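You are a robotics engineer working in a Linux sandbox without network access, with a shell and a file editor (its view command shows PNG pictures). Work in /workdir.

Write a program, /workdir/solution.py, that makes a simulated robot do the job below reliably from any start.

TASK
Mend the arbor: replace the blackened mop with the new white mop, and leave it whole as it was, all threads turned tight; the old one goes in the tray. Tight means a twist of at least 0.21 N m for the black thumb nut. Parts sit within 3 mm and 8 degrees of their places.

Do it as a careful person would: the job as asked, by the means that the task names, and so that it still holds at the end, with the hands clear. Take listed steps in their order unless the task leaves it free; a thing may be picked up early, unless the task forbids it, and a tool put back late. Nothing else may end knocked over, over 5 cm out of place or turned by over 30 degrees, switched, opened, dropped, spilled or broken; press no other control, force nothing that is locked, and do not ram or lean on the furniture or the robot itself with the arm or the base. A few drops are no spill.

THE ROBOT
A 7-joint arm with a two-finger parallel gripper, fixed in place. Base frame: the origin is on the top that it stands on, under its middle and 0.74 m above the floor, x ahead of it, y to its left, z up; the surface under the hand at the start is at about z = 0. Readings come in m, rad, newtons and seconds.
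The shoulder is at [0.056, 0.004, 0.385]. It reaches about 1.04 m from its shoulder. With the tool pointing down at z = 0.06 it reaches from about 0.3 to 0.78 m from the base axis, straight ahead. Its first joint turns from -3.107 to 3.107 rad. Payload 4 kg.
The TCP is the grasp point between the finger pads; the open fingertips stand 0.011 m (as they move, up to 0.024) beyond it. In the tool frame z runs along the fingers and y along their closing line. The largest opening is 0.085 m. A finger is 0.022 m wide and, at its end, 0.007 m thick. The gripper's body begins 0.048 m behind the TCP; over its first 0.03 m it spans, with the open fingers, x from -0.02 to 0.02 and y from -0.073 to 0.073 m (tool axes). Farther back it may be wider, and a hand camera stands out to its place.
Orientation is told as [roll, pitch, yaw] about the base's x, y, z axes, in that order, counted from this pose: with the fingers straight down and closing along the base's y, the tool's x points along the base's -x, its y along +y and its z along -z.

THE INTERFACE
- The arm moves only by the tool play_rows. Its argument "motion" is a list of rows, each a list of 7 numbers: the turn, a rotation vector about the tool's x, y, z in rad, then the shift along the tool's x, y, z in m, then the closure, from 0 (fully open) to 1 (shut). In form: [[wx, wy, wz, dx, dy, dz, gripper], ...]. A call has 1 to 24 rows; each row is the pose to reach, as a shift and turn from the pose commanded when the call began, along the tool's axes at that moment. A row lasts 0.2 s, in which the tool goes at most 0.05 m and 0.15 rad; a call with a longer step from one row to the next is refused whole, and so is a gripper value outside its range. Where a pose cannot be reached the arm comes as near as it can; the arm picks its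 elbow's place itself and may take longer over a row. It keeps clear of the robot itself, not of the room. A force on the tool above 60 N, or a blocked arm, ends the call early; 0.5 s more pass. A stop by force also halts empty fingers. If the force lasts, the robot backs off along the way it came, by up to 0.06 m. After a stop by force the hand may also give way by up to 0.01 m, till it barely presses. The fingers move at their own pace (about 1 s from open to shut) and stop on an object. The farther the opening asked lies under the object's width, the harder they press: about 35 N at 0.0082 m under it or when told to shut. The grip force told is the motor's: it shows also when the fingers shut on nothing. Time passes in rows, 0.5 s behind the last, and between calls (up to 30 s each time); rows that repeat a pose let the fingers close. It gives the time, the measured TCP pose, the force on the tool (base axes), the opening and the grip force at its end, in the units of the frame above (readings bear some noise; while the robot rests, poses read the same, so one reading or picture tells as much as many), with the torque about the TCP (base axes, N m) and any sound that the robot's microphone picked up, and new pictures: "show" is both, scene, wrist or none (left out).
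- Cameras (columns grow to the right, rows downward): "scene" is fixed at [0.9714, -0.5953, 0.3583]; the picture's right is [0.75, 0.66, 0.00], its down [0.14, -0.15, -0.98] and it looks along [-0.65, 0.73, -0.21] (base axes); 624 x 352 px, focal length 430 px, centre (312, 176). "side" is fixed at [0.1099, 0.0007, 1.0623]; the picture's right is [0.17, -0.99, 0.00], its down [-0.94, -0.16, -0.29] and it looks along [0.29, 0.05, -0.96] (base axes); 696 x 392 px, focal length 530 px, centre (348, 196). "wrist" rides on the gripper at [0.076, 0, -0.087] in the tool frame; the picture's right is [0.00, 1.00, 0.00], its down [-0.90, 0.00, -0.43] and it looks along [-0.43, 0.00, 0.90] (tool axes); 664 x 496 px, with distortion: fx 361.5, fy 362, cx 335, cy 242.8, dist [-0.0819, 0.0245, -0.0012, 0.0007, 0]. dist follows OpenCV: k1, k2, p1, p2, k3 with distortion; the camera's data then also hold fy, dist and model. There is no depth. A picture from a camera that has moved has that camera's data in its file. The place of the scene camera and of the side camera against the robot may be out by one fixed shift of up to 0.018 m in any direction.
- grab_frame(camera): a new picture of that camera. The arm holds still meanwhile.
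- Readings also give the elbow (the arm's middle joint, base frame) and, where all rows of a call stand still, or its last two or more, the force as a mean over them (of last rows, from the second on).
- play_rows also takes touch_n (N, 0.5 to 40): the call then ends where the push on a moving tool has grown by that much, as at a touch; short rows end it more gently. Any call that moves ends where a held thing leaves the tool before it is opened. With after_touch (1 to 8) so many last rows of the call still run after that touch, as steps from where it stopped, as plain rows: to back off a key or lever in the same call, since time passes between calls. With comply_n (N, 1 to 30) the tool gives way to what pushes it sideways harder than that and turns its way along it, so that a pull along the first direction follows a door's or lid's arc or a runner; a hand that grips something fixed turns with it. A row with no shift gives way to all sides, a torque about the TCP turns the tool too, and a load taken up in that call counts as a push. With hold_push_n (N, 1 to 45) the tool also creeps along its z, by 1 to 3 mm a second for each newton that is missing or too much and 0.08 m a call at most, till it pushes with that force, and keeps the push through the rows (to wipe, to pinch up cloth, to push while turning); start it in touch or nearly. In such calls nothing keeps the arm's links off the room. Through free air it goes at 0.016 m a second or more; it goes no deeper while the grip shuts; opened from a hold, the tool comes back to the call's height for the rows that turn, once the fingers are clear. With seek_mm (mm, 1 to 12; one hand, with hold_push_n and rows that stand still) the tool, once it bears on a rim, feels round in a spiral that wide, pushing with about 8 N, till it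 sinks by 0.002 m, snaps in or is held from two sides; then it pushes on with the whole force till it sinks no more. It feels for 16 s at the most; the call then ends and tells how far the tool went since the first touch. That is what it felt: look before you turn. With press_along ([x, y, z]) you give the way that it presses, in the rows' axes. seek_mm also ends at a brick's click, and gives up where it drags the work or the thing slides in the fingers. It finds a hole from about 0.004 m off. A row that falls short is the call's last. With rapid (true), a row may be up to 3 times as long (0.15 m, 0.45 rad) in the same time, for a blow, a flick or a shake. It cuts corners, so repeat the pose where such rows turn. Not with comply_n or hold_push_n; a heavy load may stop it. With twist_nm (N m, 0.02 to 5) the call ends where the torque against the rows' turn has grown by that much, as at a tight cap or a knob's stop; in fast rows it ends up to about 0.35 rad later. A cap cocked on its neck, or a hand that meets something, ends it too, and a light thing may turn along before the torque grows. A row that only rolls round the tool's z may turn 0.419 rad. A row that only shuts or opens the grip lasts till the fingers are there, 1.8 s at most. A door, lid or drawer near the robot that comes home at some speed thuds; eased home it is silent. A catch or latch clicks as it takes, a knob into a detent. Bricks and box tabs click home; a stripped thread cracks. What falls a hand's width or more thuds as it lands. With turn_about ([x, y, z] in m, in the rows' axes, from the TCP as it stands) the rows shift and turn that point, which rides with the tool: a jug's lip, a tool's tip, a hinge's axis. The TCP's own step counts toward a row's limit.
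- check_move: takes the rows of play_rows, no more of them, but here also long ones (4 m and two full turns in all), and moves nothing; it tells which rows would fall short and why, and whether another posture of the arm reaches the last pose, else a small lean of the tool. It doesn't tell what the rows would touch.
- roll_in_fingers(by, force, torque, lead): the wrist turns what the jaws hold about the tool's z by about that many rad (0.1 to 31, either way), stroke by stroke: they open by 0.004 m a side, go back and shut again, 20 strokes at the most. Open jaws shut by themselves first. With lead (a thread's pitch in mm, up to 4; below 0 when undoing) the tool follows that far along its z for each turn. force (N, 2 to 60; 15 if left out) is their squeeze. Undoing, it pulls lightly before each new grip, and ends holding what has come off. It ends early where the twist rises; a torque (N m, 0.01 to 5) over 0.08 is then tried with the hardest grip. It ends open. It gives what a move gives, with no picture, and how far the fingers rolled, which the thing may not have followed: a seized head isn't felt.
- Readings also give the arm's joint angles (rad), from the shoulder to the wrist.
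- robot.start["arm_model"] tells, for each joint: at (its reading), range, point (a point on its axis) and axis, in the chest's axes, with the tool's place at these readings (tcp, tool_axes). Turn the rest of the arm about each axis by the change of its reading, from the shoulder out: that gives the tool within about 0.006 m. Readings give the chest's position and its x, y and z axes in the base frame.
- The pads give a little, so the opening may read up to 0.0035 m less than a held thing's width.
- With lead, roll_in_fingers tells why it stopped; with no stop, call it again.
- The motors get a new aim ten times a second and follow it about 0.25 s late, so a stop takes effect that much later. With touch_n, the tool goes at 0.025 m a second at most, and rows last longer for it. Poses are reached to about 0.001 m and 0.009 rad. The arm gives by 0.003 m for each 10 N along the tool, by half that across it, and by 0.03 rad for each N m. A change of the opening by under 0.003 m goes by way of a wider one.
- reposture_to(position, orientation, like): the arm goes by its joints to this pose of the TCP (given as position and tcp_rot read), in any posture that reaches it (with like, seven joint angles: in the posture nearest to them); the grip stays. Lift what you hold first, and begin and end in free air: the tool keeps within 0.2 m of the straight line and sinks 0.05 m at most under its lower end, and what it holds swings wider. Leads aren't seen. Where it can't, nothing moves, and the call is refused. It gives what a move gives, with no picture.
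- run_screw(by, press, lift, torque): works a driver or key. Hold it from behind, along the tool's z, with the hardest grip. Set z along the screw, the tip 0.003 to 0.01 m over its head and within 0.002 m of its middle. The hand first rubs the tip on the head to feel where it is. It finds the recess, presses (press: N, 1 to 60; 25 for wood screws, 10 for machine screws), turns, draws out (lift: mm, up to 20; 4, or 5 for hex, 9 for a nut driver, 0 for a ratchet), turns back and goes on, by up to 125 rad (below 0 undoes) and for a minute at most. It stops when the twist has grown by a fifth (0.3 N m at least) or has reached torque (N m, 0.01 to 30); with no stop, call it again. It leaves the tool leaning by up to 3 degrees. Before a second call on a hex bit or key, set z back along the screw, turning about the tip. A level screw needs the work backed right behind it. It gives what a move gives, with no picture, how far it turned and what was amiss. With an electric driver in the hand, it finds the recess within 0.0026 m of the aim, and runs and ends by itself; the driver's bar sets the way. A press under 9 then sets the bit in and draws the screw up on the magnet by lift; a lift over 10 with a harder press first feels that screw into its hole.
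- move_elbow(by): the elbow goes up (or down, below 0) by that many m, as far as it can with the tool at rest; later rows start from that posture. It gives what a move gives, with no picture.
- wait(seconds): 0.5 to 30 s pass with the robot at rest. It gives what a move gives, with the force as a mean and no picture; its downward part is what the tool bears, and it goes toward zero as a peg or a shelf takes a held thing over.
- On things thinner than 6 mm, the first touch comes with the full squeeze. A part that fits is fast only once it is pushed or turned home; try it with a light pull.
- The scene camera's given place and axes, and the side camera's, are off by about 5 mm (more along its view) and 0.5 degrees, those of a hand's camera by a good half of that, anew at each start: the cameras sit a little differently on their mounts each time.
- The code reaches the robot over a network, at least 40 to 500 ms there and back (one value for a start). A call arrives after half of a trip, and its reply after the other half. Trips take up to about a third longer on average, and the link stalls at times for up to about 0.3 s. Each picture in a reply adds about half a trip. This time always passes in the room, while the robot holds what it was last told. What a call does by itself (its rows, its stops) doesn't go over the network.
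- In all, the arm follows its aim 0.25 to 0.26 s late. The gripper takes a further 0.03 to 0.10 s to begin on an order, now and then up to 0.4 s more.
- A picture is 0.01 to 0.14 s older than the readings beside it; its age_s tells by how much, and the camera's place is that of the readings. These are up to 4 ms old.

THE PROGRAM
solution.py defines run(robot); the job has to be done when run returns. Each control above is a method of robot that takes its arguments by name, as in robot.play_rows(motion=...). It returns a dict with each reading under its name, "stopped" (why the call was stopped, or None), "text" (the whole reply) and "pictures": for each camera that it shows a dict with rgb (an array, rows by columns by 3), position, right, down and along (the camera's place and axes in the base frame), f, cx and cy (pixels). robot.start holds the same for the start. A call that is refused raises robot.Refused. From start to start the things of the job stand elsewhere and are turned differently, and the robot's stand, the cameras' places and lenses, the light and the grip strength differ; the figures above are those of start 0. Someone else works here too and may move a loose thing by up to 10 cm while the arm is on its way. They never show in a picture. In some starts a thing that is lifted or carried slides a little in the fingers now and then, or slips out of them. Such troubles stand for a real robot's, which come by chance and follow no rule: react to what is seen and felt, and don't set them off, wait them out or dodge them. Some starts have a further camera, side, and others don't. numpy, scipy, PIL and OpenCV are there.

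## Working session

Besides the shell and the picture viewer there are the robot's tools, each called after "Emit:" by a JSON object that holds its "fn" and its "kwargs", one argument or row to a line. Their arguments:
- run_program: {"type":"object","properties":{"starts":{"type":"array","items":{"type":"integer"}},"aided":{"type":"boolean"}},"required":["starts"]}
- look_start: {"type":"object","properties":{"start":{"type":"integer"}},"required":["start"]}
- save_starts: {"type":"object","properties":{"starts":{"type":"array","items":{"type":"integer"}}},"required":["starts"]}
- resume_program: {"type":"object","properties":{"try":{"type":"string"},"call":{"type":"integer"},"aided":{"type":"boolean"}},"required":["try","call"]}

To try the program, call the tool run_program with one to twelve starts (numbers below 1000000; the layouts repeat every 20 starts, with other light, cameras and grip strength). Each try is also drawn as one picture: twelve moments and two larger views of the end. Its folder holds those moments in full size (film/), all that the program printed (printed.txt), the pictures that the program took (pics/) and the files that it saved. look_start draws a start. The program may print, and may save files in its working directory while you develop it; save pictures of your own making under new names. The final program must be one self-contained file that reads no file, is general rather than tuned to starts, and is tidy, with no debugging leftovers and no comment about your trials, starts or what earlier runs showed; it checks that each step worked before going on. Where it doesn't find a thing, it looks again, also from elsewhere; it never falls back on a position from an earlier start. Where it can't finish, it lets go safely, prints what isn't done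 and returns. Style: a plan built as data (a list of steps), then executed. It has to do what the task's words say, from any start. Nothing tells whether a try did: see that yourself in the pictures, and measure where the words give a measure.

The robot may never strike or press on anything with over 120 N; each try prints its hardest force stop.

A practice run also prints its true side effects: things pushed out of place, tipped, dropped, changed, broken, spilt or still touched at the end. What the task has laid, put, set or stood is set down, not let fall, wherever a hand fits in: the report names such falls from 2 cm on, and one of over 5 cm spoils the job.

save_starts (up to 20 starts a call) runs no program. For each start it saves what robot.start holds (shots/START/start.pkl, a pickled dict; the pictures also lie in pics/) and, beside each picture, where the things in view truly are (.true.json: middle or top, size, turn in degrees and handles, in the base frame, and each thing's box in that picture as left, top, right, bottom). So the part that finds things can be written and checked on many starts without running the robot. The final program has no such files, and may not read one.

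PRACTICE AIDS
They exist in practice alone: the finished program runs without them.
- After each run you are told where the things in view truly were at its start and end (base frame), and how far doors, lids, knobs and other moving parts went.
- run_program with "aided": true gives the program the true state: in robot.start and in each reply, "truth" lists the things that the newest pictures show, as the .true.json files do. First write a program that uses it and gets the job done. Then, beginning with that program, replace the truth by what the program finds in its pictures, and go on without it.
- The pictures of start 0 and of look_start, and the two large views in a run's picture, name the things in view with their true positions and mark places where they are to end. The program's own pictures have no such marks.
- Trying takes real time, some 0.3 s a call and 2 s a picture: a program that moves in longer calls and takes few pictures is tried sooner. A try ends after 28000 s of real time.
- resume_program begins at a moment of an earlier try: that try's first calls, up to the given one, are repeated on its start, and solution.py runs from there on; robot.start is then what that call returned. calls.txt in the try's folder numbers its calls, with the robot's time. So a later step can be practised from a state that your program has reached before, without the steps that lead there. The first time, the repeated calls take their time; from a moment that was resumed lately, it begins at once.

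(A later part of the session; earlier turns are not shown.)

View /workdir/pics/m.png

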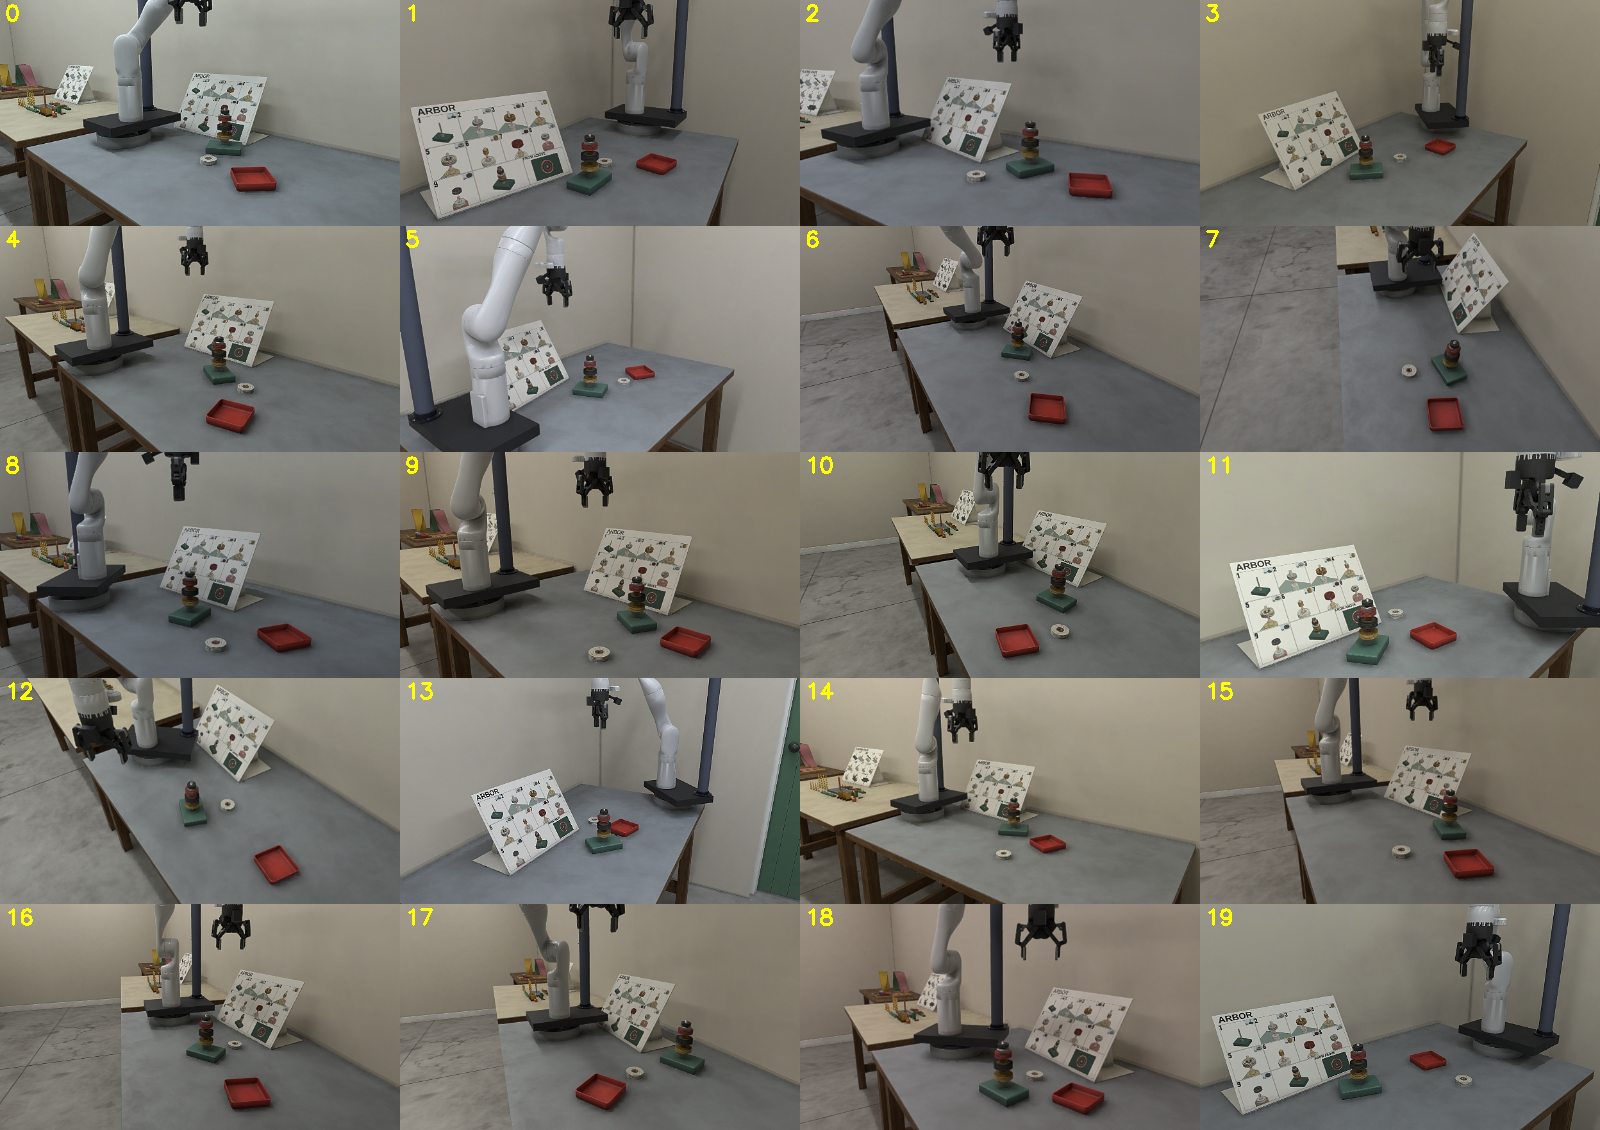

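```bash
cd /workdir && cat dev/build.sh && wc -l dev/parts/* && cat dev/parts/10_head* dev/parts/20_things* dev/parts/25_geometry*
```

```text
#!/bin/bash
# usage: dev/build.sh dev|final
cd /workdir
if [ "$1" = final ]; then cat dev/parts/*.py | grep -v '# DEV$' > solution.py; else cat dev/parts/*.py dev/devtail.py > solution.py; fi
python -m py_compile solution.py && wc -l solution.py
   16 dev/parts/10_head.py
   74 dev/parts/20_things.py
   88 dev/parts/25_geometry.py
  260 dev/parts/30_view.py
  141 dev/parts/40_arm.py
  109 dev/parts/50_bench.py
  626 dev/parts/60_job.py
   44 dev/parts/70_plan.py
 1358 total
"""Mend the arbor: swap the blackened mop for the white one and close the stack again.

Everything is found with the wrist camera. Lengths are in metres and angles in radians,
in the base frame. The place of a round part is the middle of its upper face.
"""
from collections import Counter, namedtuple
from itertools import product

import cv2
import numpy as np
from scipy import ndimage, optimize
from scipy.spatial import cKDTree
from scipy.spatial.transform import Rotation

UP = np.array([0.0, 0.0, 1.0])
TURN = 2 * np.pi


# ---------------------------------------------------------------- what the things are like

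# A colour is a box in (brightness, redness, blueness), each a log against the table's grey.
Colour = namedtuple("Colour", "low high")
GREY = Colour((-0.70, -0.015, -0.02), (0.35, 0.013, 0.02))
GREEN = Colour((-1.30, -0.35, -0.22), (0.30, -0.11, -0.03))
RED = Colour((-1.60, 0.40, -0.30), (0.10, 1.50, 0.05))
BRASS = Colour((-1.00, 0.12, -1.30), (0.50, 0.50, -0.45))
CREAM = Colour((-0.15, 0.028, -0.11), (0.90, 0.075, -0.04))
DARK = Colour((-2.20, 0.010, -0.17), (-0.30, 0.130, -0.02))
STEEL = Colour((-0.45, -0.010, -0.13), (0.90, 0.080, 0.03))
ANY_COLOUR = Colour((-9, -9, -9), (9, 9, 9))

# edges: radii of the circles on the upper face; face: the radius at which it has its colour;
# bite: how far the fingertips reach down its side.
Part = namedtuple("Part", "name radius height edges colour face bite")
NUT = Part("thumb nut", 0.0155, 0.014, (0.0155, 0.0055), DARK, 0.010, 0.0105)
FLANGE = Part("flange", 0.018, 0.010, (0.0178, 0.0057), STEEL, 0.012, 0.0078)
RED_MOP = Part("red mop", 0.025, 0.014, (0.0249, 0.0117, 0.0055), RED, 0.021, 0.011)
SPACER = Part("spacer", 0.011, 0.018, (0.0107, 0.0055), BRASS, 0.008, 0.013)
OLD_MOP = Part("blackened mop", 0.028, 0.016, (0.0279, 0.0117, 0.0055), DARK, 0.025, 0.012)
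NEW_MOP = Part("white mop", 0.028, 0.016, (0.0279, 0.0117, 0.0055), CREAM, 0.018, 0.010)
YELLOW_MOP = Part("yellow mop", 0.026, 0.014, (0.0258,), BRASS, 0.018, 0.0)

STACK = (YELLOW_MOP, SPACER, OLD_MOP, SPACER, RED_MOP, FLANGE, NUT)
STACK_FOOT = 0.055
NUT_BOSS = 0.0095    # the radius of the step on the nut's lower face
SPINDLE_TOP, SPINDLE_TIP = 0.166, 0.0042
PITCH, THREAD_TURNS = 0.0015, 6.1
BLOCK_HALF, BLOCK_TOP = (0.065, 0.045), 0.028
TRAY_HALF, TRAY_RIM, TRAY_FLOOR = (0.055, 0.055), 0.025, 0.004
LEAFLET_HALF, LEAFLET_TOP, LEAFLET_SLOPE = (0.21, 0.0965), 0.27, 0.5


def stack_top(stack):
    return STACK_FOOT + sum(part.height for part in stack)


def loose_rise(part):
    """How far above its seat a part rests when it is only slid onto the spindle."""
    return PITCH * THREAD_TURNS if part is NUT else 0.0


# A shape is a list of features: level patches, of which at least a share has their colour.
Feature = namedtuple("Feature", "share patches")
Patch = namedtuple("Patch", "colour z x0 x1 y0 y1")


def box_on_table(colour, z, half):
    """The shape of a coloured box with bare table round it."""
    x, y = np.add(half, 0.01)
    sides = [(-x, x, y, y + 0.02), (-x, x, -y - 0.02, -y), (x, x + 0.02, -y, y), (-x - 0.02, -x, -y, y)]
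    return [Feature(1.0, [Patch(colour, z, -half[0], half[0], -half[1], half[1])]),
            Feature(0.7, [Patch(GREY, z, *side) for side in sides])]


def on_leaflet(colour, z, left, right):
    """The patch in which the leaflet's sloping board passes through the height z."""
    y = LEAFLET_SLOPE * z - LEAFLET_HALF[1]
    return Patch(colour, z, left, right, y - 0.005, y + 0.005)


BLOCK_SHAPE = box_on_table(GREEN, 0.018, BLOCK_HALF)
ARBOR_SHAPE = BLOCK_SHAPE + [Feature(0.25, [Patch(RED, 0.130, -0.026, 0.026, -0.026, 0.026)])]
TRAY_SHAPE = box_on_table(RED, 0.013, TRAY_HALF)
LEAFLET_SHAPE = [
    Feature(0.7, [on_leaflet(CREAM, z, -0.21, 0.21) for z in (0.11, 0.17, 0.23)]),
    Feature(1.0, [on_leaflet(GREEN, z, 0.075, 0.165) for z in (0.025, 0.068)]),
    Feature(0.8, [on_leaflet(CREAM, z, *span) for z in (0.025, 0.068)
                  for span in ((0.0, 0.06), (0.18, 0.21))]),
    Feature(0.9, [Patch(GREY, 0.0, -0.05, 0.25, -0.135, -0.105), on_leaflet(GREY, 0.025, 0.22, 0.26)]),
]


# ---------------------------------------------------------------- geometry

Pose = namedtuple("Pose", "place yaw lean")
CAMERA_PLACE = np.array([0.0763, 0.0, -0.0865])     # in the tool frame
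FINGER_HALF_WIDTH = 0.011


def axes(yaw, lean=0.0):
    """The tool's axes; a lean tips the fingers toward the camera's side."""
    return Rotation.from_euler("xyz", [0, lean, yaw]).as_matrix() @ np.diag([-1.0, 1.0, -1.0])


def heading(yaw):
    return np.array([np.cos(yaw), np.sin(yaw), 0.0])


def azimuth_of(place):
    return np.arctan2(place[1], place[0])


def outward_yaw(place):
    """The yaw at which the camera is on the far side and the wrist mid-way in its range."""
    return azimuth_of(place) + np.pi


def at_height(place, z):
    return np.array([place[0], place[1], z])


def apart(a, b):
    """Level distance."""
    return np.linalg.norm((np.asarray(a) - b)[..., :2], axis=-1)


def unit(vectors):
    return vectors / np.linalg.norm(vectors, axis=-1, keepdims=True)


def at_radius(place, least, most, z):
    """The place brought within these distances of the robot's base, at a height."""
    return np.clip(apart(place, 0), least, most) * heading(azimuth_of(place)) + z * UP


def within(spot, half, points):
    """Whether the points are over the rectangle of this half size at a spot."""
    sides = np.array([heading(spot.yaw), heading(spot.yaw + TURN / 4)])
    return (abs((points - spot.place) @ sides.T) < half).all(-1)


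def underside(part, upright):
    """How far a part reaches below its middle; `upright` is the cosine of its tilt."""
    return part.radius * np.sqrt(np.maximum(1 - upright ** 2, 0)) + part.height / 2 * abs(upright)


def ring(radius, count=32):
    angles = np.arange(count) * TURN / count
    return radius * np.column_stack([np.cos(angles), np.sin(angles), np.zeros(count)])


def grid(middle, reach, step):
    """Level points about a middle, as (rows along y, columns along x, 3)."""
    ticks = step * np.arange(-round(reach / step), round(reach / step) + 1)
    x, y = np.meshgrid(ticks, ticks)
    return middle + np.stack([x, y, np.zeros_like(x)], -1)


def fingertip(width):
    """How far the fingertips stand beyond the TCP at this opening."""
    return np.interp(width, (0.021, 0.030, 0.042, 0.056, 0.0685, 0.085),
                     (0.0242, 0.0235, 0.0223, 0.0199, 0.0169, 0.011))


def finger_balls(width):
    """Balls (x, y, z, radius) in the tool frame that cover the fingers."""
    half, tip = width / 2, fingertip(width)
    finger = [(half + 0.005, tip - 0.006, 0.011), (half + 0.006, tip - 0.018, 0.012),
              (half + 0.008, tip - 0.032, 0.014), (half + 0.014, tip - 0.048, 0.018),
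              (half / 2 + 0.034, -0.048, 0.017), (0.052, -0.068, 0.021)]
    return np.array([(0, side * y, z, r) for y, z, r in finger for side in (-1, 1)])


def hand_balls(width):
    """Balls that cover the fingers, the palm, the wrist and what is mounted on it."""
    body = [(0, 0, z, 0.047) for z in (-0.09, -0.14, -0.19, -0.24, -0.29)]
    mounted = [(0.08, 0, -0.10, 0.035), (-0.05, 0, -0.12, 0.03), (0.055, 0, -0.17, 0.05)]
    return np.vstack([finger_balls(width), body, mounted])
```

```bash
cd /workdir && cat dev/parts/30_view*
```

```text
# ---------------------------------------------------------------- pictures

def tints(rgb):
    """A picture as (brightness, redness, blueness) against its commonest grey, the table."""
    red, green, blue = cv2.split(np.log(cv2.GaussianBlur(rgb.astype(np.float32), (0, 0), 0.8) + 4))
    image = np.dstack([green, red - green, blue - green])
    lit = image[::4, ::4][green[::4, ::4] > np.percentile(green, 30)]
    counts, reds, blues = np.histogram2d(lit[:, 1], lit[:, 2], 60, [(-0.3, 0.3)] * 2)
    i, j = np.unravel_index(ndimage.gaussian_filter(counts, 1).argmax(), counts.shape)
    table = np.hypot(lit[:, 1] - reds[i] - 0.005, lit[:, 2] - blues[j] - 0.005) < 0.025
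    return image - np.median(lit[table], axis=0)


def likeness(values, colour):
    """1 where the tints have the colour, fading to 0 just outside it."""
    beyond = np.maximum(np.float32(colour.low) - values, values - np.float32(colour.high))
    return np.clip(1 - (beyond / np.float32([0.1, 0.012, 0.012])).max(-1), 0, 1)


class View:
    """A wrist picture and where it was taken from."""

    def __init__(self, picture, mount):
        given = np.column_stack([picture[k] for k in ("right", "down", "along")])
        self.given = np.array(picture["position"]), Rotation.from_matrix(given).as_matrix()
        self.focal = np.array([picture["f"], picture.get("fy", picture["f"])])
        self.centre = np.array([picture["cx"], picture["cy"]])
        self.dist = np.array(picture.get("dist", np.zeros(5)), float)
        self.correct(mount)
        self.tints = tints(picture["rgb"])
        self.open = np.ones(self.tints.shape[:2], np.float32)

    def hide(self, balls):
        """Leaves out of the view what these balls (x, y, z, radius) cover."""
        for ball in balls:
            outline = self.pixels(ball[:3] + ring(1.1 * ball[3], 16) @ self.axes.T)
            cv2.fillConvexPoly(self.open, outline.astype(np.int32), 0)
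        return self

    def correct(self, mount):
        """Applies the camera's shift and turn on its mount (six numbers, in its own axes)."""
        place, given = self.given
        self.eye = place + given @ mount[:3]
        self.axes = given @ Rotation.from_rotvec(mount[3:]).as_matrix()

    def pixels(self, points):
        """Where base points (..., 3) show in the picture."""
        d = (points - self.eye) @ self.axes
        x, y = np.moveaxis(np.clip(d[..., :2] / np.maximum(d[..., 2:], 1e-3), -1.6, 1.6), -1, 0)
        k1, k2, p1, p2, k3 = self.dist
        rr = x * x + y * y
        gain = 1 + rr * (k1 + rr * (k2 + rr * k3))
        bent = np.stack([x * gain + 2 * p1 * x * y + p2 * (rr + 2 * x * x),
                         y * gain + 2 * p2 * x * y + p1 * (rr + 2 * y * y)], -1)
        return bent * self.focal + self.centre

    def sample(self, image, points):
        """An image of this view at base points (rows, columns, 3); zero outside the picture."""
        return cv2.remap(image, self.pixels(points).astype(np.float32), None, cv2.INTER_LINEAR)

    def shows(self, colour):
        return likeness(cv2.blur(self.tints, (3, 3)), colour) * self.open


def coverage(views, colour, grids, unseen):
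    """For each grid of points, the share of the views that see the colour there."""
    shown = [view.shows(colour) for view in views]
    for points in grids:
        seen = sum(view.sample(view.open, points) for view in views)
        told = sum(view.sample(image, points) for view, image in zip(views, shown))
        yield (told + unseen * np.maximum(1 - seen, 0)) / np.maximum(seen, 1)


Spot = namedtuple("Spot", "place yaw score")


def find_shape(views, shape, near, reach, step, turn):
    """The spot within reach of `near` where the views best show a shape that repeats by `turn`."""
    patches = [patch for feature in shape for patch in feature.patches]
    size = max(np.hypot(max(-p.x0, p.x1), max(-p.y0, p.y1)) for p in patches)
    cells, kernel = grid(at_height(near, 0), reach + size, step), grid(np.zeros(3), size, step)
    layers = {}
    for colour in {p.colour for p in patches}:
        heights = sorted({p.z for p in patches if p.colour == colour})
        found = coverage(views, colour, [cells + z * UP for z in heights], unseen=0.1)
        layers.update({(colour, z): layer for z, layer in zip(heights, found)})
    allowed = (apart(cells, near) <= reach) & (apart(cells, 0) < 0.95)
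    best = Spot(None, 0.0, -1.0)
    for yaw in np.arange(0, turn, np.radians(5)):
        x, y = kernel @ heading(yaw), kernel @ heading(yaw + TURN / 4)
        score = 1.0
        for feature in shape:
            masks = {}
            for p in feature.patches:
                inside = (np.clip(np.minimum(x - p.x0, p.x1 - x) / step + 0.5, 0, 1)
                          * np.clip(np.minimum(y - p.y0, p.y1 - y) / step + 0.5, 0, 1))
                masks[p[:2]] = masks.get(p[:2], 0) + inside / inside.sum()
            share = sum(cv2.filter2D(layers[key], -1, mask) for key, mask in masks.items())
            score = score * np.minimum(share / len(feature.patches) / feature.share, 1)
        score = cv2.GaussianBlur(score, (0, 0), 0.005 / step) * allowed
        if score.max() > best.score:
            best = Spot(cells.reshape(-1, 3)[score.argmax()], yaw, float(score.max()))
    DBG('shape', len(shape), best.place, best.yaw, best.score)  # DEV
    return best


def edge_contrast(view, circles, centres, gap):
    """From 0 to 1, how plainly the view shows the circles (radius, rise) about each centre."""
    total = 0
    for radius, rise in circles:
        inner, outer = (view.sample(view.tints, centres[:, None] + ring(r, 24) + rise * UP)
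                        for r in (radius - gap, radius + gap))
        change = np.linalg.norm(inner - outer, axis=-1)
        total += (change / (change + 0.15)).mean(1)
    return total / len(circles)


def fit_circles(view, circles, centre):
    """Refines the centre of level circles from their edges.

    Also gives by what share they look too large, and the share of their length that fits.
    """
    spokes = ring(1.0, 64)
    scale = 0.0
    for window in (0.0018, 0.0010):
        offsets = np.linspace(-window, window, 25)
        terms, misses, weights = [], [], []
        for radius, rise in circles:
            points = spokes[:, None] * (radius * (1 + scale) + offsets)[:, None]
            profile = view.sample(view.tints, centre + rise * UP + points)
            in_sight = view.sample(view.open, centre + rise * UP + points).min(1)
            slope = np.linalg.norm(ndimage.gaussian_filter1d(
                profile, 0.0003 / (offsets[1] - offsets[0]), axis=1, order=1, mode="nearest"), axis=-1)
            peak, change = slope.argmax(1), slope.sum(1)
            terms.append(np.column_stack([spokes[:, :2], np.full(len(spokes), radius)]))
            misses.append(offsets[peak])
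            weights.append(in_sight * change / (change + 0.1) * (abs(peak - 12) < 10))
        terms, misses, weights = map(np.concatenate, (terms, misses, weights))
        fix = np.zeros(3)
        for spread in (0.001, 0.0006, 0.0004, 0.0003):
            trust = np.sqrt(weights / (1 + ((misses - terms @ fix) / spread) ** 2))
            fix = np.linalg.lstsq(terms * trust[:, None], misses * trust, rcond=None)[0]
        centre, scale = centre + at_height(fix, 0), scale + fix[2]
    return centre, scale, float(np.mean((weights > 0.4) & (abs(misses - terms @ fix) < 0.0005)))


Sighting = namedtuple("Sighting", "place quality")


def find_part(view, part, near, reach, more=()):
    """A part lying flat within reach of `near` and at its height, or None.

    `more` are further circles (radius, rise) that go with it.
    """
    circles = [(radius, 0.0) for radius in part.edges] + list(more)
    step = 0.001 if reach < 0.03 else 0.002
    face = np.float32(abs(apart(grid(np.zeros(3), part.face, step), 0) - part.face) < 0.6 * step)
    cells = grid(near, reach + part.face, step)
    coloured = view.sample(likeness(view.tints, part.colour) * view.open, cells)
    share = cv2.filter2D(coloured, -1, face / face.sum())
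    likely = (share > 0.4) & (apart(cells, near) <= reach)
    if not likely.any():
        return None
    centres, share = cells[likely], share[likely]
    contrast = np.concatenate([edge_contrast(view, circles, some, step)
                               for some in np.array_split(centres, len(centres) // 4000 + 1)])
    best = np.argmax(contrast * np.sqrt(share))
    place, scale, fit = fit_circles(view, circles, centres[best])
    quality = float(contrast[best] * fit)
    DBG('part', part.name, place, contrast[best], share[best], scale, fit)  # DEV
    return Sighting(place, quality) if quality > 0.33 and abs(scale) < 0.09 else None


def find_stack(view, stack, rise, near, reach):
    """The top part of a stack, `rise` above its seat: by itself, the part under it and the spindle."""
    top, z = stack[-1], stack_top(stack) + rise
    more = [(SPINDLE_TIP, SPINDLE_TOP - z)] if z < SPINDLE_TOP else []
    if stack[-2].radius > top.radius + 0.005:
        more.append((stack[-2].edges[0], -top.height))
    return find_part(view, top, at_height(near, z), reach, more)


def shows_boss(view, place):
    """Whether the nut at this place has its stepped face up."""
    face = np.stack([place + ring(NUT_BOSS + off) for off in np.linspace(-0.002, 0.002, 9)])
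    DBG('boss', np.ptp(view.sample(view.tints, face)[..., 0], axis=0).mean())  # DEV
    return np.ptp(view.sample(view.tints, face)[..., 0], axis=0).mean() > 0.08


# A part in any attitude: its middle, and the pole, which is the way its hole points.
Solid = namedtuple("Solid", "middle pole score")
RIM = ring(1.0, 32)[1::2]
OUTLINE = np.vstack([RIM + np.outer(np.sign(RIM[:, 1]), UP),
                     [(x, 0, z) for x in (-1, 1) for z in (-0.6, 0, 0.6)]])


def solid_match(view, coloured, part, middles, poles, gap):
    """For each middle and pole, how well the view shows the part there, and how much of it is in sight."""
    sight = unit(middles - view.eye)
    facing = np.sum(poles * sight, axis=1)
    poles = poles * -np.sign(facing)[:, None]
    across = unit(np.cross(poles, sight))
    frames = np.stack([across, np.cross(across, poles), poles], axis=1)

    def at(image, points):
        return view.sample(image, middles[:, None] + points @ frames)

    def contrast(inner, outer):
        change = np.linalg.norm(at(view.tints, inner) - at(view.tints, outer), axis=-1)
        return change / (change + 0.15)

    size = np.array([part.edges[0], part.edges[0], part.height / 2])
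    seen = at(view.open, OUTLINE * size)
    outline = (contrast(OUTLINE * (size - gap), OUTLINE * (size + gap)) * seen).mean(1)
    face = contrast(*(np.vstack([RIM[::2] * (radius + off) + size * UP for radius in part.edges[1:]])
                      for off in (-gap, gap))).mean(1) * seen.mean(1)
    colour = (at(coloured, OUTLINE * [part.face, part.face, size[2] - 0.003]).mean(1)
              * (1 - at(coloured, OUTLINE * (size + 0.005)).mean(1)) ** 2)
    weight = np.minimum(1.5 * abs(facing), 1)
    return (outline + weight * face) / (1 + weight) * (0.3 + 0.7 * colour), seen.mean(1)


def find_solid(views, part, rests):
    """The part resting on one of these points: the best of many guesses, bettered round by round."""
    random, count, kept = np.random.default_rng(0), 12000, 120
    coloured = [view.shows(part.colour) * (1 - view.shows(GREY)) for view in views]
    poles = unit(random.normal(size=(count, 3)) + np.outer(random.random(count) < 0.3, 20 * UP))
    middles = (random.choice(rests, count) + random.normal(0, 0.001, (count, 3))
               + np.outer(underside(part, poles[:, 2]), UP))
    for spread in np.geomspace(1, 0.1, 14):
        match, seen = np.sum([solid_match(view, image, part, middles, poles, 0.0003 + 0.0022 * spread)
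                              for view, image in zip(views, coloured)], axis=0)
        score = match / np.maximum(seen, 2.0)
        best = np.tile(np.argsort(-score)[:kept], 10)
        noise = random.normal(0, spread, (2, len(best), 3))
        noise[:, :kept] = 0
        middles, poles = middles[best] + 0.003 * noise[0], unit(poles[best] + 0.25 * noise[1])
    DBG('solid', part.name, middles[0], poles[0], score.max())  # DEV
    return Solid(middles[0], poles[0] * np.sign(poles[0, 2]), float(score.max()))


def solve_mount(sightings):
    """The camera's shift and turn on its mount, from still things seen from several sides.

    `sightings` has a list of (view, place seen) for each thing.
    """
    pixels = [[view.pixels(place) for view, place in seen] for seen in sightings]

    def misses(guess):
        rows = [guess[:3] / 0.003 * 0.3, guess[3:6] / 0.006 * 0.3]
        for seen, marks, xy in zip(sightings, pixels, guess[6:].reshape(-1, 2)):
            for (view, place), mark in zip(seen, marks):
                view.correct(guess[:6])
                rows.append(view.pixels(at_height(xy, place[2])) - mark)
        return np.concatenate(rows)

    first = np.concatenate([np.zeros(6)] + [seen[-1][1][:2] for seen in sightings])
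    return optimize.least_squares(misses, first, loss="soft_l1", f_scale=0.6, x_scale=0.001).x[:6]
```

```bash
cd /workdir && cat dev/parts/40_arm* dev/parts/50_bench*
```

```text
# ---------------------------------------------------------------- the arm

class Trouble(Exception):
    """Something didn't go as planned; the step may be tried again."""


def closure_for(width):
    return float(np.clip((0.0852 - width) / 0.0855, 0, 1))


def between(start, goal, step, turn_step=0.14):
    """The poses from one to another, without the first, on an arc round the robot's base."""
    a, b = (np.array([azimuth_of(p.place), apart(p.place, 0), p.place[2], p.yaw, p.lean]) for p in (start, goal))
    length = np.linalg.norm((b - a)[:3] * [max(a[1], b[1]), 1, 1])
    count = int(np.ceil(max(length / step, np.linalg.norm((b - a)[3:]) / turn_step, 1)))
    return [Pose(radius * heading(azimuth) + z * UP, yaw, lean)
            for azimuth, radius, z, yaw, lean in np.linspace(a, b, count + 1)[1:]]


class Arm:
    """Moves the arm in poses of the base frame.

    Rows count from the pose last commanded, so that pose is kept here. The arm ends a little
    off it after a fast move and close to it after a slow one.
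    """

    def __init__(self, robot):
        self.robot, self.reading = robot, robot.start
        self.closure = 0.0
        self.pose = Pose(self.place, self.reading["tcp_rot"][2], 0.0)
        self.adrift = True
        self.camera_errors = []

    @property
    def place(self):
        return np.array(self.reading["position"])

    @property
    def axes(self):
        return Rotation.from_euler("xyz", self.reading["tcp_rot"]).as_matrix() @ axes(0.0)

    @property
    def width(self):
        return self.reading["width"]

    def picture(self):
        """A wrist picture, with the steady error taken out of the camera's given place."""
        picture = self.robot.grab_frame(camera="wrist")["pictures"]["wrist"]
        self.camera_errors.append(picture["position"] - self.place - self.axes @ CAMERA_PLACE)
        return {**picture, "position": picture["position"] - np.median(self.camera_errors, axis=0)}

    def rows(self, poses):
        back, rows, turn = axes(self.pose.yaw, self.pose.lean).T, [], np.zeros(3)
        for pose in poses:
            short = Rotation.from_matrix(back @ axes(pose.yaw, pose.lean)).as_rotvec()
            long = short * (1 - TURN / max(np.linalg.norm(short), 1e-9))
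            turn = short if np.linalg.norm(short - turn) <= np.linalg.norm(long - turn) + 1e-6 else long
            rows.append(np.hstack([turn, back @ (pose.place - self.pose.place), self.closure]).tolist())
        return rows

    def reaches(self, poses):
        """Whether the arm can go through these poses from where it is."""
        way = [self.pose]
        for pose in poses:
            way += between(way[-1], pose, 0.2, 0.8)
        return "every row is in reach" in self.robot.check_move(motion=self.rows(way[1:25]))["text"]

    def move(self, goal, step=0.04, turn_step=0.14, **limit):
        """Goes straight to a pose. Returns True if the limit given (touch_n, twist_nm) ended it."""
        poses = between(self.pose, goal, step, turn_step)
        for first in range(0, len(poses), 24):
            some = poses[first:first + 24]
            self.reading = self.robot.play_rows(motion=self.rows(some), **limit)
            why = self.reading["stopped"] or ("out of reach" in self.reading["text"] and "out of reach")
            if not why:
                self.pose = some[-1]
            elif "touch_n" in limit and "row's line" in self.reading["text"]:
                line = some[-1].place - self.pose.place
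                gone = (self.place - self.pose.place) @ line / (line @ line)
                self.pose = self.pose._replace(place=self.pose.place + gone * line)
                return True
            else:
                self.adopt_reading([self.pose] + some)
                if "twist_nm" in limit and "torque grew" in why:
                    return True
                raise Trouble(f"the arm {why}")
        return False

    def adopt_reading(self, way):
        """After a stop somewhere on this way, the measured pose counts as commanded."""
        pose = min(way, key=lambda p: np.linalg.norm(axes(p.yaw, p.lean) - self.axes))
        off = (self.reading["tcp_rot"][2] - pose.yaw + np.pi) % TURN - np.pi
        self.pose, self.adrift = Pose(self.place, pose.yaw + off, pose.lean), True

    def lift_to(self, z, step=0.04, **limit):
        return self.move(self.pose._replace(place=at_height(self.pose.place, z)), step, **limit)

    def feel_to(self, z, newtons):
        """Goes slowly up or down. Returns True if it met something on the way."""
        return self.lift_to(z, 0.005, touch_n=newtons)

    def screw(self, axis, angle, turn_step=0.4, **limit):
        """Turns about an upright axis and follows the thread: a positive angle undoes."""
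        z = self.pose.place[2] + PITCH * angle / TURN
        return self.move(Pose(at_height(axis, z), self.pose.yaw + angle, 0.0), 1.0, turn_step, **limit)

    def seek(self, mm):
        """Feels round for the hole of a held part that bears on the spindle, and pushes it on."""
        self.reading = self.robot.play_rows(motion=self.rows([self.pose] * 3), hold_push_n=6, seek_mm=mm)
        self.adopt_reading([self.pose])

    def set_fingers(self, width):
        self.closure = closure_for(width)
        self.reading = self.robot.play_rows(motion=self.rows([self.pose]))

    def rest(self):
        self.reading = self.robot.wait(seconds=0.5)

    def reposture(self, pose, like=None):
        """Goes to a pose by the joints, which also makes the commanded pose known exactly."""
        like = like or [azimuth_of(pose.place), 0.6, 0.0, 1.1, 0.0, 1.4, pose.yaw - outward_yaw(pose.place)]
        self.reading = self.robot.reposture_to(
            position=pose.place.tolist(), like=[float(angle) for angle in like],
            orientation=[0.0, float(pose.lean), float((pose.yaw + np.pi) % TURN - np.pi)])
        self.pose, self.adrift = pose, False
        if self.reading["stopped"]:
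            self.adopt_reading([pose])
            raise Trouble(f"the arm {self.reading['stopped']}")

    def anchor(self):
        """In free air, makes the commanded pose known again after a stop."""
        if self.adrift:
            self.reposture(self.pose, like=list(self.reading["joint angles"]))

    def raise_elbow(self):
        """Brings the elbow back over the arm if turning the hand has swung it aside."""
        side = heading(outward_yaw(self.pose.place) + TURN / 4)
        if abs(side @ self.reading["elbow"]) > 0.09:
            self.reading = self.robot.move_elbow(by=0.2)


# ---------------------------------------------------------------- what is known of the bench

def box_points(spot, half, top, hollow):
    """The sides of a box on the table and, unless it is hollow, its top."""
    ticks = np.linspace(-1, 1, 21)
    return np.array([spot.place + x * half[0] * heading(spot.yaw) + y * half[1] * heading(spot.yaw + TURN / 4)
                     + z * UP for x in ticks for y in ticks for z in (top / 3, 2 * top / 3, top)
                     if max(abs(x), abs(y)) == 1 or (z == top and not hollow)])


def leaflet_points(spot):
    """The leaflet's board and the strut behind it."""
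    along, back = heading(spot.yaw), heading(spot.yaw + TURN / 4)
    half, depth = LEAFLET_HALF
    peak = LEAFLET_SLOPE * LEAFLET_TOP - depth
    return np.array([spot.place + x * along + y * back + z * UP
                     for x in np.linspace(-half, half, 29) for z in np.linspace(0, LEAFLET_TOP, 19)
                     for y in (LEAFLET_SLOPE * z - depth, depth + (peak - depth) * z / LEAFLET_TOP)])


class Bench:
    """Where the things were last seen: a loose part is either lying flat, or astray near a place."""

    def __init__(self):
        self.arbor = self.tray = self.leaflet = None
        self.stack = list(STACK)
        self.nut_rise = 0.0
        self.lying, self.astray = {}, {}
        self.overview = []

    def push(self, part):
        """Notes that a part has been slid onto the spindle."""
        self.stack.append(part)
        self.nut_rise = loose_rise(part)

    @property
    def rise(self):
        """How far the top part of the stack is above its seat."""
        return self.nut_rise if self.stack[-1] is NUT else 0.0

    @property
    def top(self):
        return at_height(self.arbor.place, stack_top(self.stack) + self.rise)

    def in_tray(self, points):
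        return within(self.tray, TRAY_HALF, points)

    def ground(self, points):
        """The points under these on the table, the block or the tray's floor."""
        z = BLOCK_TOP * within(self.arbor, BLOCK_HALF, points) + TRAY_FLOOR * self.in_tray(points)
        return points * (1 - UP) + np.multiply.outer(z, UP)

    def stack_balls(self):
        """Balls (x, y, z, radius) that cover what is on the spindle."""
        return np.array([[*self.arbor.place[:2], z, 0.028]
                         for z in np.arange(0.06, stack_top(self.stack), 0.015)])

    def solids(self, without=()):
        """Points on everything that the hand must keep off."""
        clouds = {part: np.vstack([place + ring(part.radius, 16), place])
                  for part, place in self.lying.items()}
        clouds["arbor"] = np.vstack(
            [box_points(self.arbor, BLOCK_HALF, BLOCK_TOP, hollow=False)]
            + [at_height(self.arbor.place, z) + ring(0.028, 16)
               for z in np.arange(0.04, stack_top(self.stack) + 0.005, 0.01)]
            + [[at_height(self.arbor.place, z)] for z in np.linspace(0.09, SPINDLE_TOP, 9)])
        if self.tray:
            clouds["tray"] = box_points(self.tray, TRAY_HALF, TRAY_RIM, hollow=True)
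        if self.leaflet:
            clouds["leaflet"] = leaflet_points(self.leaflet)
        return cKDTree(np.vstack([[-UP]] + [c for name, c in clouds.items() if name not in without]))

    def parking_place(self):
        """A place on bare table near the arbor with room for the hand."""
        step = 0.005
        cells = grid(at_height(self.arbor.place, 0), 0.36, step)
        bare = ndimage.median_filter(next(coverage(self.overview, GREY, [cells], 0.0)), 3) > 0.55
        room = np.minimum(ndimage.distance_transform_edt(np.pad(bare, 1))[1:-1, 1:-1] * step,
                          self.solids().query(cells + 0.02 * UP)[0])
        headroom = self.solids().query(cells + 0.13 * UP)[0]
        lack = (np.maximum(0.07 - room, 0) + np.maximum(0.12 - headroom, 0)
                + np.maximum(abs(apart(cells, 0) - 0.53) - 0.14, 0))
        cost = np.where(room > 0.04, apart(cells, self.arbor.place) + 8 * lack, np.inf)
        if not np.isfinite(cost.min()):
            raise Trouble("no free place was seen on the table")
        return cells.reshape(-1, 3)[cost.argmin()]

    def likely_rests(self, views, part, near):
        """Points where the views show a part's colour and nothing else is known to be."""
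        step = 0.003
        cells = self.ground(grid(near, 0.4, step))
        coloured, bare = (next(coverage(views, colour, [cells + 0.75 * part.height * UP], 0.0))
                          for colour in (part.colour, GREY))
        likely = ndimage.uniform_filter(coloured * (1 - bare), round(2 * part.radius / step)) > 0.15
        likely &= apart(cells, self.arbor.place) > 0.025
        for other, place in self.lying.items():
            likely &= apart(cells, place) > other.radius
        if self.leaflet:
            likely &= ~within(self.leaflet, LEAFLET_HALF, cells)
        return cells[likely]


def clearance(solids, poses, width):
    """The least gap between the hand, in any of these poses, and the solids."""
    balls = hand_balls(width)
    centres = np.array([pose.place + balls[:, :3] @ axes(pose.yaw, pose.lean).T for pose in poses])
    return float((solids.query(centres)[0] - balls[:, 3]).min())
```

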